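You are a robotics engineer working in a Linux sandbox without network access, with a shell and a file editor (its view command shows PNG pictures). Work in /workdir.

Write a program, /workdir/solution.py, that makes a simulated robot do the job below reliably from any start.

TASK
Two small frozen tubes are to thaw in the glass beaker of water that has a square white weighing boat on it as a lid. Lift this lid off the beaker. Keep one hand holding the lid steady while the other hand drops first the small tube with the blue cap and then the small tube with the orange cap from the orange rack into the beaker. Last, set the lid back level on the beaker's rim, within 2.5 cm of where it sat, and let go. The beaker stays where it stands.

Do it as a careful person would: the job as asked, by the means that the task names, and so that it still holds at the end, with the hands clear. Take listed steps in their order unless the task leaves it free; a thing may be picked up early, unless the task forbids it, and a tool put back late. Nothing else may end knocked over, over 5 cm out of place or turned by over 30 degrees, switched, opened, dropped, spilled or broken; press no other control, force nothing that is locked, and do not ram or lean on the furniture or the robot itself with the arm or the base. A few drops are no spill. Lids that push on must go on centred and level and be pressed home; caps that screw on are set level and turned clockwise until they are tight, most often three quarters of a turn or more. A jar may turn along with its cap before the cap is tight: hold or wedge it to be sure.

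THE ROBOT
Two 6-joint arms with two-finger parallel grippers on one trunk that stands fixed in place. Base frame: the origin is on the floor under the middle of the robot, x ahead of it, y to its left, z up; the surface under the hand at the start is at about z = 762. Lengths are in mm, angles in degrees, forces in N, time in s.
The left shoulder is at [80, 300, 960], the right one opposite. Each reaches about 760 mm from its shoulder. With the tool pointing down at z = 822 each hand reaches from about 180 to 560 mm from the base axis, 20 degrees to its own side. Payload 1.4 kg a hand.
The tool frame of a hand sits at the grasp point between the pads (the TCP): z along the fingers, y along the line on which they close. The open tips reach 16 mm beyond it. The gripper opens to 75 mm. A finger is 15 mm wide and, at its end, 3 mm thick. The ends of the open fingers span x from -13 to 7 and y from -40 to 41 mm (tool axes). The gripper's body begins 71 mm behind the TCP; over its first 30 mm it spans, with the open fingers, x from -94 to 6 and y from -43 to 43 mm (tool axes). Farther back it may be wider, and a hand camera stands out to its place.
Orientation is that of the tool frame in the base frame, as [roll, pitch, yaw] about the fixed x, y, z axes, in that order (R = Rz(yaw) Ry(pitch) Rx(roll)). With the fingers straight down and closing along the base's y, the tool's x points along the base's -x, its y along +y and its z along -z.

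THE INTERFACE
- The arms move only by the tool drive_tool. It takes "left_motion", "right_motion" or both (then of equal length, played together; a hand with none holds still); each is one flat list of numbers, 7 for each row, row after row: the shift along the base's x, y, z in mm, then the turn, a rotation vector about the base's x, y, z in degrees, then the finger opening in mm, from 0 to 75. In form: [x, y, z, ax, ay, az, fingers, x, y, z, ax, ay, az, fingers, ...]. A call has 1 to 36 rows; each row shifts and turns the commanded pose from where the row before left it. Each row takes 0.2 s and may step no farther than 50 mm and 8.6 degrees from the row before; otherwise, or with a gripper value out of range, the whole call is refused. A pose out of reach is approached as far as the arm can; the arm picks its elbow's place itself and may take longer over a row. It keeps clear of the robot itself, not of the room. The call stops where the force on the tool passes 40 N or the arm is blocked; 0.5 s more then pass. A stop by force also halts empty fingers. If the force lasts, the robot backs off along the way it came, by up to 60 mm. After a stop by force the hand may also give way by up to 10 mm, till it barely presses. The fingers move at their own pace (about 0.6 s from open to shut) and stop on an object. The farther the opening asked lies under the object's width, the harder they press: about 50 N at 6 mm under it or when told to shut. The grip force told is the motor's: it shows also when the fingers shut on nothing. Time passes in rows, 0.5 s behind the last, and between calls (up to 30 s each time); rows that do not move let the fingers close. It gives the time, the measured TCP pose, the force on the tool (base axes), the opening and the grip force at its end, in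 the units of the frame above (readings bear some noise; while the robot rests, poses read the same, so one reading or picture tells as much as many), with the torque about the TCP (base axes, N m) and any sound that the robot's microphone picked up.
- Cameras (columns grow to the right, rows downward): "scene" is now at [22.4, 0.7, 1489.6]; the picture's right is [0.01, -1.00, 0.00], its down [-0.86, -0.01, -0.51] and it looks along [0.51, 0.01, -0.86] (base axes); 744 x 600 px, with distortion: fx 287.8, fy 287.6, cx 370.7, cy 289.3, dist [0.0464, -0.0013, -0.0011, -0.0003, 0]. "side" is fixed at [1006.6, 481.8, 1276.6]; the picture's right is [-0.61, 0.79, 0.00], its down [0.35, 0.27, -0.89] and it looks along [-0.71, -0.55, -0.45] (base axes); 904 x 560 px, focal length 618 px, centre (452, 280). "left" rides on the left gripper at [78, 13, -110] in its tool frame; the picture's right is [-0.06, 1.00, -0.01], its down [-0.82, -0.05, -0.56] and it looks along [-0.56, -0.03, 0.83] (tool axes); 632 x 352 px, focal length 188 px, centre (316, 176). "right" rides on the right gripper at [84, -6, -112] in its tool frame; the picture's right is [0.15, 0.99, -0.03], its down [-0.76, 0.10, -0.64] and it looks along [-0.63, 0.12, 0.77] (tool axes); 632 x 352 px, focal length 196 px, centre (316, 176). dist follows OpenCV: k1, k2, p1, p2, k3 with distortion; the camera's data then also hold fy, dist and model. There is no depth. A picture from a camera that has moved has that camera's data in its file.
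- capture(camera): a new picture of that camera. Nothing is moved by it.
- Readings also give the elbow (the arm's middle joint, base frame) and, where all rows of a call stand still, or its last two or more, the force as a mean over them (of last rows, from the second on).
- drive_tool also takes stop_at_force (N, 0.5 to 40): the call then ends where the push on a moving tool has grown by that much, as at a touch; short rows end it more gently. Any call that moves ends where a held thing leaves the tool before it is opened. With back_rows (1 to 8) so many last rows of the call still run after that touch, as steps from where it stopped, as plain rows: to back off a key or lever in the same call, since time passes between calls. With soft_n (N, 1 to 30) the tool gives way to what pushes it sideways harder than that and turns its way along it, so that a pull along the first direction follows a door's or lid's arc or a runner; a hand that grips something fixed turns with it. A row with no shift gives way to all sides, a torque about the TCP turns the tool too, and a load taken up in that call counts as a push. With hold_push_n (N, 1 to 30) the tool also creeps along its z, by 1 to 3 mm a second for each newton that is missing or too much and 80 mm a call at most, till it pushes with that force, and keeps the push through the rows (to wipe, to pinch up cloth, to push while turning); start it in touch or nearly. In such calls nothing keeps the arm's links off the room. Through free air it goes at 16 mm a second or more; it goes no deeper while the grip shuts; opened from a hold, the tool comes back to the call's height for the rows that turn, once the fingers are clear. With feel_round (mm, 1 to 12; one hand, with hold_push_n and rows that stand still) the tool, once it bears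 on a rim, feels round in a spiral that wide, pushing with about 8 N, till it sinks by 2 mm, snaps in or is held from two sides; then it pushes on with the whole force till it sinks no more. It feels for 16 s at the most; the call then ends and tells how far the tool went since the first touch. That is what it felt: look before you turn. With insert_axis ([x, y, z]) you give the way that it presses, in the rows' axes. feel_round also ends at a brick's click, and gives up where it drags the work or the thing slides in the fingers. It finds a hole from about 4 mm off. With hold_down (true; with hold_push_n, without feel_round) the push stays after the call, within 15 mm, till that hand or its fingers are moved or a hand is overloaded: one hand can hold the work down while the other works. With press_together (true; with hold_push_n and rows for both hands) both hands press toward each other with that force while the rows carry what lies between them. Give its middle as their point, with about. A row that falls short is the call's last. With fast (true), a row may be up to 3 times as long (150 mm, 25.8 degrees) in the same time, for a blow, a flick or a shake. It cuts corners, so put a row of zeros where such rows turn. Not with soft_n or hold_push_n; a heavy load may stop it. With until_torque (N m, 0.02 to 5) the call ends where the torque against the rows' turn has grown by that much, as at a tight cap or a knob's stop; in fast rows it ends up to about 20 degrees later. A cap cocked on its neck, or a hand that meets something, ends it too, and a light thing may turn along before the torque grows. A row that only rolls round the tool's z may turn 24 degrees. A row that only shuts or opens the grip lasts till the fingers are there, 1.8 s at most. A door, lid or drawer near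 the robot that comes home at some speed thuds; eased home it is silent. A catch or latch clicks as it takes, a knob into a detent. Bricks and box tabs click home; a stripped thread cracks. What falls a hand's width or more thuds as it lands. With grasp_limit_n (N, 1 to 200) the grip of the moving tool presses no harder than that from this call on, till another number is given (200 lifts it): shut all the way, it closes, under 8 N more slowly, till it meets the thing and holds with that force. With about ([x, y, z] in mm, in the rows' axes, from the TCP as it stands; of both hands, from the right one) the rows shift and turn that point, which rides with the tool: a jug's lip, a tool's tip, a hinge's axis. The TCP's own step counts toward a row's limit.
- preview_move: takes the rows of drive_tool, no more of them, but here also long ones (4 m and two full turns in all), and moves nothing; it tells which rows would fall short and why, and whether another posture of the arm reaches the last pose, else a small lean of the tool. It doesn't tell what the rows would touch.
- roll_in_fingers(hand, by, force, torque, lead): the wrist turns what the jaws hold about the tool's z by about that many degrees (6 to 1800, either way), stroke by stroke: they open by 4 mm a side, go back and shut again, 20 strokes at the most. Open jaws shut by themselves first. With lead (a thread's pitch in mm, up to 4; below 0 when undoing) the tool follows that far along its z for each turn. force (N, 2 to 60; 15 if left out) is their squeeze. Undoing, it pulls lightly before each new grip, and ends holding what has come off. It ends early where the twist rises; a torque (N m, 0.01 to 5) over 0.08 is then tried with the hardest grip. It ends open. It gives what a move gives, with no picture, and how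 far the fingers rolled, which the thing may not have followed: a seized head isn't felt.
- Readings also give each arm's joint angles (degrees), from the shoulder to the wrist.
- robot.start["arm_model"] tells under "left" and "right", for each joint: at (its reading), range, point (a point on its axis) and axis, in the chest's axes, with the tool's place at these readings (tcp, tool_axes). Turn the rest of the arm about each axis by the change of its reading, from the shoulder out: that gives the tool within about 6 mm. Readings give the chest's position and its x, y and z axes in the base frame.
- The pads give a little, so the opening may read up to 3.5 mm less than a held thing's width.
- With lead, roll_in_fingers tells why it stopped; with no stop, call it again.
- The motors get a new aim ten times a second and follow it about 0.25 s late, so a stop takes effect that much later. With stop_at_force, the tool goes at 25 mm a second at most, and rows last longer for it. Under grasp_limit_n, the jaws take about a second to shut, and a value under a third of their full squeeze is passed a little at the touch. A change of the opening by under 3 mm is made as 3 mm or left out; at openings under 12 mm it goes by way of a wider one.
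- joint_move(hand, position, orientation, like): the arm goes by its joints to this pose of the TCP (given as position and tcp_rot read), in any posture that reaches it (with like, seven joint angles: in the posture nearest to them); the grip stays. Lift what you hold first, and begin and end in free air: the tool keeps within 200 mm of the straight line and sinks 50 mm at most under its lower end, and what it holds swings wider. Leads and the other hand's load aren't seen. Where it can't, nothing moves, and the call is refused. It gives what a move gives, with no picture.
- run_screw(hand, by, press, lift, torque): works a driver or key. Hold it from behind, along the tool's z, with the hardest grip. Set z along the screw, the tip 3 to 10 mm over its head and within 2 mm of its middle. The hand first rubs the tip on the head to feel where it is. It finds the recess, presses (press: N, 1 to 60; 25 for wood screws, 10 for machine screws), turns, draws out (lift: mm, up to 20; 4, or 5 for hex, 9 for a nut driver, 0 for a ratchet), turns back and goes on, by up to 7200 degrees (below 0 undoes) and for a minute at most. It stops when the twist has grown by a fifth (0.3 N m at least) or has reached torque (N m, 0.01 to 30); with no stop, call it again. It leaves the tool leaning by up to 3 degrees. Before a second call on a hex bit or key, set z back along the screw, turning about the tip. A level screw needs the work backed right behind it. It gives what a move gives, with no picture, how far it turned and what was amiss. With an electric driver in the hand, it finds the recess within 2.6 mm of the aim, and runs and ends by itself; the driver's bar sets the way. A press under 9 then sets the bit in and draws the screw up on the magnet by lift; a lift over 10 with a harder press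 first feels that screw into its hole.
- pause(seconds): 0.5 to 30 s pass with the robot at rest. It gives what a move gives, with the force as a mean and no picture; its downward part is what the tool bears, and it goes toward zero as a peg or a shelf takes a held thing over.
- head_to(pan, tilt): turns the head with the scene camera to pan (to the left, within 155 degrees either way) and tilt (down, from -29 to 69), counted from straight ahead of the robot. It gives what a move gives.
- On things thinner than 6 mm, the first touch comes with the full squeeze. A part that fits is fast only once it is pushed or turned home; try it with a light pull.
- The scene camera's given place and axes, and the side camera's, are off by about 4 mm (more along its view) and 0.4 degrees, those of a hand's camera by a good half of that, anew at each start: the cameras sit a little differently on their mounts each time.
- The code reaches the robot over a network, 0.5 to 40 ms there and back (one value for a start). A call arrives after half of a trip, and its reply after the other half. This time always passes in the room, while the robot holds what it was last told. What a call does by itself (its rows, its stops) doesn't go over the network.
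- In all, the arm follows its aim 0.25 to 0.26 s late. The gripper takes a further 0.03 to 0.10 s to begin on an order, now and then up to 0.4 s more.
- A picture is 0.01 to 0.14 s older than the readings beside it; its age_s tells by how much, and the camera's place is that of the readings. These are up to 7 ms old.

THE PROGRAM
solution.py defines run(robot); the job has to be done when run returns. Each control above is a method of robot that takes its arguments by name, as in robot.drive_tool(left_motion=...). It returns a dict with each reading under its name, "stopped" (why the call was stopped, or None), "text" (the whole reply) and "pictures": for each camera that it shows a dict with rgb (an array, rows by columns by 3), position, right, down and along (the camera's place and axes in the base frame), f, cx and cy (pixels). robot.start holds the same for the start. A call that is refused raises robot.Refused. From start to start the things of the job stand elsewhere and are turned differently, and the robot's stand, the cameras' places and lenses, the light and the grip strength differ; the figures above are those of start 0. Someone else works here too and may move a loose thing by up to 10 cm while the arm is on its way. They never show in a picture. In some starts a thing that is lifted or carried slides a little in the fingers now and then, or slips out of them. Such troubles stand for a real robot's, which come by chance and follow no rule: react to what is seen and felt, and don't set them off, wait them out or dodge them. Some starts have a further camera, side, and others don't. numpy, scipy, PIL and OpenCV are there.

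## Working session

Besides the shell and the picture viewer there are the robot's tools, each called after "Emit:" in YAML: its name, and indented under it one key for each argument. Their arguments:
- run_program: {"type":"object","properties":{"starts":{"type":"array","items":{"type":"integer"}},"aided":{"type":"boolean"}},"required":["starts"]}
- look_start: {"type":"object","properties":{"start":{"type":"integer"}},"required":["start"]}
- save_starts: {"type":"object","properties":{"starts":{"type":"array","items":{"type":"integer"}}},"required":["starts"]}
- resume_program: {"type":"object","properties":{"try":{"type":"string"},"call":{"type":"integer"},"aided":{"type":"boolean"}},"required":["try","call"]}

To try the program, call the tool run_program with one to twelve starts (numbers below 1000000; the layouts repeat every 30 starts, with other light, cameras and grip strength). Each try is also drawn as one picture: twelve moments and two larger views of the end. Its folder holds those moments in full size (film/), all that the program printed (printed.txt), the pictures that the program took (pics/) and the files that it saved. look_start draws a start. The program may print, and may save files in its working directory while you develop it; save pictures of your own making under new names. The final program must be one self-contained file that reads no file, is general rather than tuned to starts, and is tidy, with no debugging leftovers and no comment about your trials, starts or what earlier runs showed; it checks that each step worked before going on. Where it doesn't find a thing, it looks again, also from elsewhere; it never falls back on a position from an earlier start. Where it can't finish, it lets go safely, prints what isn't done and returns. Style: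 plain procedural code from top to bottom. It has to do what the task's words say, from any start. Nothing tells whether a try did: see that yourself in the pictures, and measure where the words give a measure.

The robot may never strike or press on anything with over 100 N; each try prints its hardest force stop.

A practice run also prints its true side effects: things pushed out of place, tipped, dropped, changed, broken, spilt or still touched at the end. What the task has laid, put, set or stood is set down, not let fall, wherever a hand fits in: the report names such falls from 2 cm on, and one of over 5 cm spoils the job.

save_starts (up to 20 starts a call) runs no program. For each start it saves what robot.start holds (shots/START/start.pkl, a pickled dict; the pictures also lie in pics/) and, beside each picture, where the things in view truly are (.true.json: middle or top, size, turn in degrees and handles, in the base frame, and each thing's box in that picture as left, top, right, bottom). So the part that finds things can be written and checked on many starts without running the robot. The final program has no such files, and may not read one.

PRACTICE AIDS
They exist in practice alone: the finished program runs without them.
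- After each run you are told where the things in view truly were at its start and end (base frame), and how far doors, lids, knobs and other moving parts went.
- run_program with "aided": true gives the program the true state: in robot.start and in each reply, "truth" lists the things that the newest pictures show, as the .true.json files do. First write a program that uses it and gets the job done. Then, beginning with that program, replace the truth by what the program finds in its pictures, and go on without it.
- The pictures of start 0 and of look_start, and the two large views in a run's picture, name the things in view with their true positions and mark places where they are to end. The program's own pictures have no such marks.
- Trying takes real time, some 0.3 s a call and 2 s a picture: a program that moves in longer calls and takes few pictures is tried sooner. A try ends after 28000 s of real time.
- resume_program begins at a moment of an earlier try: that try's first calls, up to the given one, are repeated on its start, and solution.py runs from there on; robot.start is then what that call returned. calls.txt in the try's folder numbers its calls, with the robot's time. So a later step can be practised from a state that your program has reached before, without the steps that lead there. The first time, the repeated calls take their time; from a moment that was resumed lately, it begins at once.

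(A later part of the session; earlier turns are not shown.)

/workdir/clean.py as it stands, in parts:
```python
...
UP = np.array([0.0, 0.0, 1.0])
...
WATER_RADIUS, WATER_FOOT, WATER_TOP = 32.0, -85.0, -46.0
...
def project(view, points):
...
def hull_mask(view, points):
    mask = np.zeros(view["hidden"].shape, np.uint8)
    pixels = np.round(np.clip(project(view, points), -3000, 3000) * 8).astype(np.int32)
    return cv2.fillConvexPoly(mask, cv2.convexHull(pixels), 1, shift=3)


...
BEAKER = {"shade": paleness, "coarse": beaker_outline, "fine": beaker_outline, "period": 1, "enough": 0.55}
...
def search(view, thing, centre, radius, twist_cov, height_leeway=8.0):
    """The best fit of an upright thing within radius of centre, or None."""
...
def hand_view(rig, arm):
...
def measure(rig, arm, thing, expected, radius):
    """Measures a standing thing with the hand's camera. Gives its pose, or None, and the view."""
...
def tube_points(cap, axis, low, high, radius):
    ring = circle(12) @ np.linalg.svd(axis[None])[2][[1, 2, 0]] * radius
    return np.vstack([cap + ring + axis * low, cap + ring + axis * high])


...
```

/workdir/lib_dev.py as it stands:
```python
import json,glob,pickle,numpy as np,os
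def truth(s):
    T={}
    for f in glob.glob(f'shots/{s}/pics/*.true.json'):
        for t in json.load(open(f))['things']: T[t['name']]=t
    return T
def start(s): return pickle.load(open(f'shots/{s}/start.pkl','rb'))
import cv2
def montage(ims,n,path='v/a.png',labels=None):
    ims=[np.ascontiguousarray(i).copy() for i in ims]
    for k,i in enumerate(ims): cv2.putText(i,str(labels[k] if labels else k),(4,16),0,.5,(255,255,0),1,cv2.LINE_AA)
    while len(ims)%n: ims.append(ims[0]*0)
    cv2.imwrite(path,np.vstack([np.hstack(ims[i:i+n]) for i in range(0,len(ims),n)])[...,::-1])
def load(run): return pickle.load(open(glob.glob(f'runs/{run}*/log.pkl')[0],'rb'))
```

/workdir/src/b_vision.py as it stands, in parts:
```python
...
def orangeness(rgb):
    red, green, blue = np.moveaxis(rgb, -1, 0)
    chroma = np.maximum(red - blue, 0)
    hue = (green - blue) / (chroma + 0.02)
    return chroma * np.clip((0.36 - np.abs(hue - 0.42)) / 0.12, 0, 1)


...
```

```bash
cd /workdir && cat > an11.py <<'E'
from lib_dev import *
from clean import *
S=pickle.load(open('v/b2.pkl','rb'))['head'][::2]; ims=[]
for n,v,b in S:
    m=project(v,b+[0,-70,0]); K=1.25; W,H=280,210
    ims.append(cv2.warpAffine(np.clip(v['rgb']*235,0,255).astype(np.uint8),np.array([[K,0,W/2-K*m[0]],[0,K,H/2-K*m[1]]]),(W,H),flags=cv2.INTER_CUBIC))
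montage(ims,5,labels=[s[0][9:] for s in S])
E
python3 an11.py; grep -h "fit \['LID'\]" runs/00[56]*/dev.txt | awk '{c[NR]=$1; s[NR]=$4} END{for(i=1;i<=NR;i++) if(c[i]!=c[i-1]&&c[i]!=c[i+1]) print s[i]}' | sort -n | head -8 | tr '\n' ' '; echo; grep -h "fit \['RACK'\]" runs/006*/dev.txt runs/005_start{0,1,2,5,8,16,18}/dev.txt| awk '{c[NR]=$1; s[NR]=$4} END{for(i=1;i<=NR;i++) if(c[i]!=c[i-1]&&c[i]!=c[i+1]) print s[i]}' | sort -n | head -8 | tr '\n' ' '; echo; for s in 1 8; do sed -E 's/ +/ /g; s/ F \[[^]]*\]//' runs/005_start$s/dev.txt | grep -v 'measure\|caps' | cut -c1-120 | awk -F'[][]' '$2>=6 && $2<=21'; done
```

```text
0.27 0.77 0.79 0.83 0.84 0.84 0.84 0.85 
0.63 0.64 0.65 0.66 0.66 0.68 0.68 0.69 
[6] move right 11.6 to [ 506.6 -118.5 937. ] err [-0.8 0.8 1.6] q [22.2 47. 47.2 70.8 90. 0.2] w 75.0 
[7] fit ['LID'] 0.9 [ 546.8 -103.7 867.2] d [ 9.1 2.8 -4.8] rot [ 0. 0. -3.3] tw [ 0.6 -1.6 -0.3]
[7] fit ['LID'] 0.34 [ 518.7 -130.3 867.8] d [ 5. -5.8 -4.2] rot [ 0.1 0. -1.3] tw [ 2.2 0.8 -0.6]
[7] fit ['LID'] 0.41 [535.8 -99.7 869.1] d [ 16.1 -17.3 -2.9] rot [-0. -0. 0.8] tw [-2.4 0.4 0.5]
[7] fit ['LID'] 0.41 [550.7 -98.8 867.7] d [-11. -10.3 -4.3] rot [-0. 0.1 -3.9] tw [-0.8 -3.2 -0. ]
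[8] move right 17.2 to [ 503.7 -141.1 911. ] err [ 0.9 0.4 -0.3] q [12.6 29. 87.8 39.8 83.4 63.7] w 36.0 
[9] fit ['LID'] 0.96 [542.2 -99.9 864.7] d [-4.6 3.8 -2.6] rot [-0.2 0. -0.6] tw [-0.6 0. 1. ]
[10] move right 19.4 to [ 505.5 -131. 887.2] err [ 0.1 -0.6 -0.6] q [14.1 31.4 89.5 36.2 84.8 64.7] w 36.0 
[11] fit ['LID'] 0.98 [542. -98.7 864.9] d [-0.2 1.2 0.2] rot [-0.1 0.1 0.1] tw [-0.2 -0. 0.2]
[12] move right 21.6 to [ 511.8 -124.2 867.2] err [-1.3 -0.4 -0.4] q [14.8 34.4 89.3 33.5 84.8 65. ] w 36.0 
[13] fit ['LID'] 1.0 [542.8 -99.3 865.1] d [ 0.8 -0.6 0.2] rot [-0.1 0. 0.1] tw [-0.1 0.1 0. ]
[15] fingers right (0.0, 15.0) 2.2 12.3
[18] move right 26.9 to [ 511.3 -125. 897.9] err [-0.2 0.2 -1.5] q [14.7 32.6 85.2 39.5 84.8 64.9] w 2.2 
[21] move right 30.8 to [ 543.9 -291. 897.9] err [ 0. 1.1 -0.3] q [-5.3 32.8 84.5 40.2 84.9 64.8] w 2.2 
[6] move right 12.9 to [631.3 -21.4 937. ] err [ 0.1 -2.7 1.3] q [25.8 59.4 34.2 41.3 90. -0.2] w 74.9 
[7] fit ['LID'] 0.98 [675.9 -1.2 876. ] d [-18.3 -24.3 4. ] rot [ 0.1 -0.1 1. ] tw [ 1.2 3.5 -1.4]
[7] fit ['LID'] 0.32 [653.9 11.1 883.4] d [-10.3 -9. 11.4] rot [-0.1 -0.1 -9.7] tw [-3.5 0.6 3. ]
[7] fit ['LID'] 0.26 [668.4 -10.5 881.4] d [-10.9 -0.6 9.4] rot [ 0. -0. -6.1] tw [ 0.2 1.5 -0.5]
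[7] fit ['LID'] 0.31 [717. 9.6 872. ] d [-4.3 1.4 0. ] rot [-0. -0. -0.7] tw [-0.7 0.2 0.7]
[8] move right 17.2 to [658.8 -55.5 919.2] err [ 0.1 1.3 -1.3] q [21. 60.7 37.4 37.7 95.2 42.1] w 35.8 
[9] fit ['LID'] 0.94 [673.8 -3.1 876.2] d [-2.1 -1.9 0.2] rot [0.6 0.2 0.3] tw [ 1.1 -0.9 -0.1]
[10] move right 19.1 to [659.2 -48.8 898.2] err [ 1.3 -0.1 -0.5] q [21. 61.8 40.1 33.7 93.6 41.9] w 35.8 
[11] fit ['LID'] 0.89 [673.4 -4.7 875.6] d [-0.5 -1.6 -0.6] rot [0.4 0. 0.1] tw [ 0.3 -0.2 -0.2]
[12] move right 21.4 to [660.8 -42. 877.4] err [0.7 1.6 3.6] q [21.7 63.1 41.5 30.6 93.8 42.5] w 35.8 
[13] move right 23.1 to [660.8 -42. 877.4] err [-1.4 1. -3.7] q [21.7 63.1 42.8 29.9 93.8 42.5] w 35.8 
[14] move right 24.6 to [660.8 -42. 877.4] err [-0.1 -0.7 -2.6] q [21.5 63.1 42.7 29.9 93.7 42.5] w 35.8 
[15] move right 26.1 to [660.8 -42. 877.4] err [-1.7 -0.1 -6.7] q [21.6 63.1 43.4 29.6 93.6 42.6] w 35.8 
[16] move right 27.6 to [660.8 -42. 877.4] err [1.8 0.3 2.8] q [21.5 63. 42. 30.1 93.6 42.5] w 35.8 
[17] move right 29.2 to [660.8 -42. 877.4] err [-1.3 -1.1 -4.2] q [21.5 63.1 42.7 30.3 93.6 42.5] w 35.8 
[18] fit ['LID'] 0.77 [673.5 -4.1 874.7] d [ 0.1 0.5 -0.9] rot [ 0.1 -0.1 -0.1] tw [ 0.1 0. -0.1]
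[19] move right 30.8 to [660.8 -41.5 876.5] err [ 0.8 -0.4 0.8] q [21.5 63.1 42.3 30. 93.6 42.6] w 35.8 
[21] fingers right (0.0, 15.0) 2.2 16.6
```

View /workdir/v/a.png

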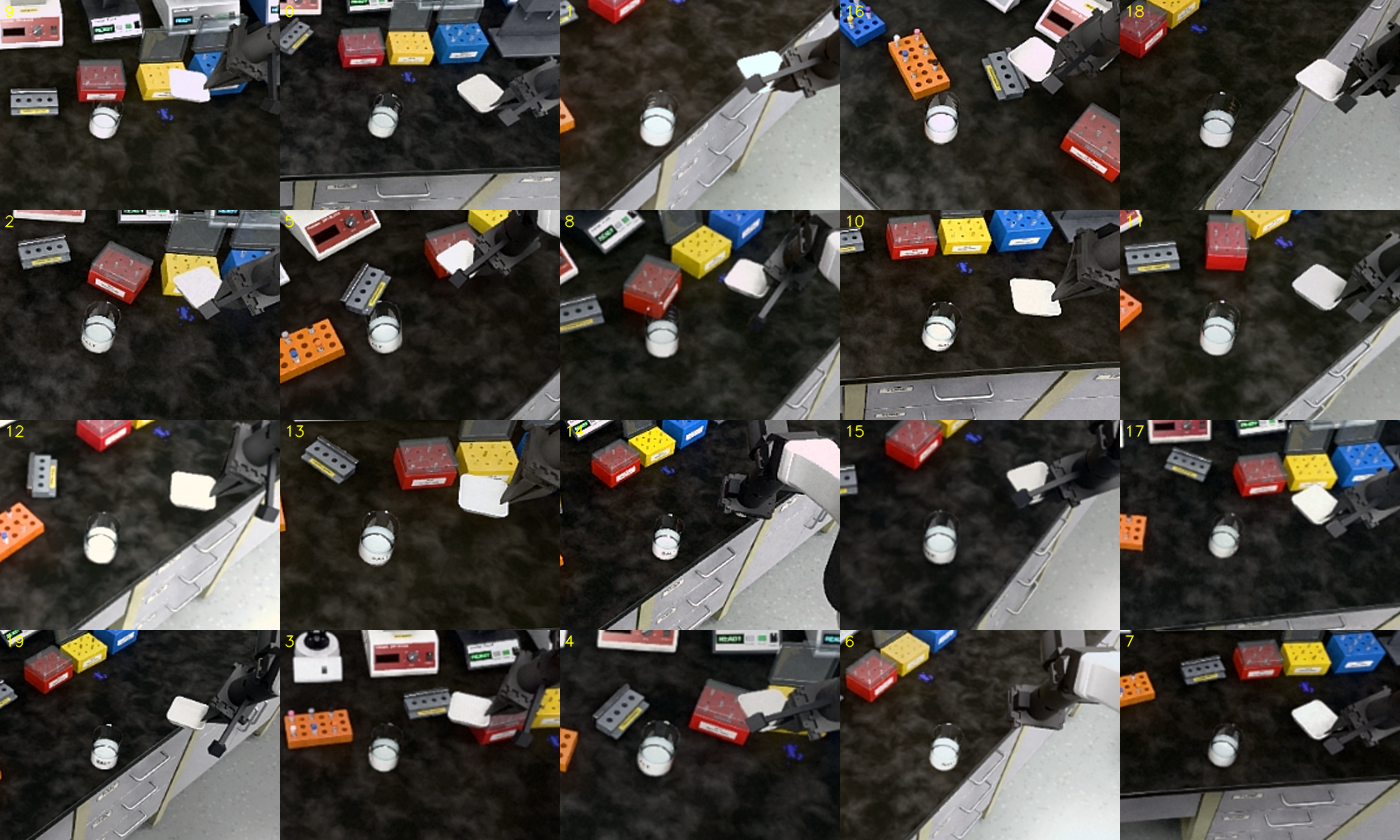

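```bash
cd /workdir && cat > an12.py <<'E'
from lib_dev import *
import re,sys
from clean import *
D=pickle.load(open('v/beaker.pkl','rb')); H=pickle.load(open('v/b2.pkl','rb'))['head']
def water(v,b):
    px=v['rgb'][hull_mask(v,tube_points(b,UP,WATER_FOOT,WATER_TOP,WATER_RADIUS))>v['hidden']]
    return px,(np.linalg.norm(b-65*UP-v['position'])/v['focal'][0])**2
def areas(v,b):
    px,a=water(v,b); return [int(a*(c(px)>0.3*px.max(1)+0.03).sum()) for c in (blueness,orangeness)]
for k in range(0,len(D),2):
    n=D[k][0]; L=load(n+'/'[:0]) if False else pickle.load(open(f'runs/{n}/log.pkl','rb')); txt=open(f'runs/{n}/dev.txt').read(); out=[];pale=[]
    for n,i,v,b,z in D[k:k+2]:
        b=search(v,dict(BEAKER,enough=.1),np.r_[b[:2],z],35,.02*np.eye(3),1.5)['pose'][0]
        tw=np.array(re.search(rf"\[{i}\] measure.*twist \[(.*)\]",txt).group(1).split(),float)
        js=[j for j in range(i+1,len(L)) if L[j][0]=='capture' and L[j][1]['camera']=='left'][:2]
        vs=[hand_view({'reading':L[j-1][2],'robot':type('R',(),{'capture':lambda s,camera,o=L[j][2]:o})()},{'name':'left','twist':tw}) for j in js]
        if not out: out.append(areas(v,b))
        out.append(areas(vs[1],b)); px=water(vs[0],b)[0]; pale.append(int(100*np.mean(px.max(1)>0.3)))
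    print(n[9:],*out,'pale',*pale,'head',*[areas(v,b) for m,v,b in H if m==n])
E
python3 an12.py
```

```text
9 [0, 0] [53, 0] [0, 178] pale 97 92 head [0, 0] [0, 71]
0 [0, 0] [0, 0] [0, 116] pale 96 96 head [0, 0] [0, 0]
1 [0, 0] [83, 0] [88, 204] pale 99 92 head [0, 0] [33, 141]
16 [0, 0] [161, 0] [178, 116] pale 96 97 head [0, 0] [101, 89]
18 [0, 25] [108, 36] [77, 214] pale 92 92 head [0, 0] [45, 129]
2 [0, 0] [0, 0] [0, 159] pale 96 96 head [0, 0] [0, 77]
5 [0, 0] [179, 0] [184, 52] pale 94 94 head [0, 0] [122, 30]
8 [10, 0] [222, 0] [173, 191] pale 86 92 head [0, 0] [6, 140]
10 [0, 2] [65, 0] [0, 175] pale 96 94 head [0, 0] [0, 138]
11 [0, 0] [111, 0] [138, 156] pale 97 98 head [0, 0] [18, 92]
12 [0, 0] [9, 0] [4, 66] pale 95 96 head [0, 0] [0, 26]
13 [0, 0] [54, 0] [21, 224] pale 96 97 head [0, 0] [5, 201]
14 [0, 33] [112, 22] [42, 191] pale 82 85 head [0, 0] [0, 93]
15 [0, 0] [211, 0] [0, 112] pale 94 93 head [0, 0] [77, 124]
17 [0, 0] [164, 0] [0, 105] pale 98 95 head [0, 0] [0, 0]
19 [0, 0] [0, 0] [0, 72] pale 93 94 head [0, 0] [0, 104]
3 [0, 9] [23, 7] [52, 168] pale 86 86 head [0, 0] [8, 132]
4 [0, 0] [0, 20] [0, 33] pale 86 88 head [0, 0] [0, 53]
6 [0, 0] [61, 0] [13, 186] pale 99 99 head [0, 0] [0, 109]
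7 [0, 0] [187, 0] [103, 0] pale 90 88 head [0, 0] [18, 0]
```

```bash
cd /workdir && python3 - <<'E'
s=open('an12.py').read()
s=s.replace("return [int(a*(c(px)>0.3*px.max(1)+0.03).sum()) for c in (blueness,orangeness)]","n=max(int(25/a),2); return [int(100*np.sort(c/(px.max(1)+.15))[-n]) for c in (px[:,2]-px[:,:2].max(1),orangeness(px))]").replace("'pale',*pale,","")
open('an12.py','w').write(s)
E
python3 an12.py
```

```text
9 [3, 7] [22, 9] [18, 41] head [4, 13] [12, 33]
0 [2, 4] [18, 7] [14, 41] head [2, 3] [17, 21]
1 [3, 6] [27, 6] [28, 46] head [1, 18] [22, 41]
16 [0, 8] [30, 9] [30, 49] head [4, 19] [25, 36]
18 [5, 26] [26, 28] [25, 56] head [2, 11] [22, 52]
2 [2, 3] [12, 4] [15, 46] head [2, 9] [10, 40]
5 [1, 7] [30, 9] [32, 37] head [3, 14] [25, 29]
8 [3, 4] [26, 5] [25, 49] head [1, 17] [14, 38]
10 [3, 13] [23, 12] [10, 41] head [4, 11] [11, 42]
11 [4, 4] [23, 3] [25, 38] head [1, 17] [17, 43]
12 [4, 6] [18, 6] [16, 40] head [0, 11] [16, 29]
13 [4, 11] [21, 9] [20, 41] head [3, 13] [17, 46]
14 [3, 29] [27, 24] [21, 49] head [2, 5] [10, 43]
15 [2, 4] [38, 12] [16, 63] head [3, 4] [26, 56]
17 [3, 6] [40, 4] [13, 46] head [4, 5] [9, 20]
19 [2, 15] [13, 16] [17, 36] head [2, 10] [5, 35]
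3 [2, 21] [19, 21] [21, 43] head [1, 7] [15, 35]
4 [3, 19] [10, 26] [13, 30] head [2, 5] [5, 37]
6 [7, 5] [25, 12] [20, 52] head [2, 11] [13, 47]
7 [2, 4] [35, 6] [33, 5] head [2, 11] [20, 19]
```

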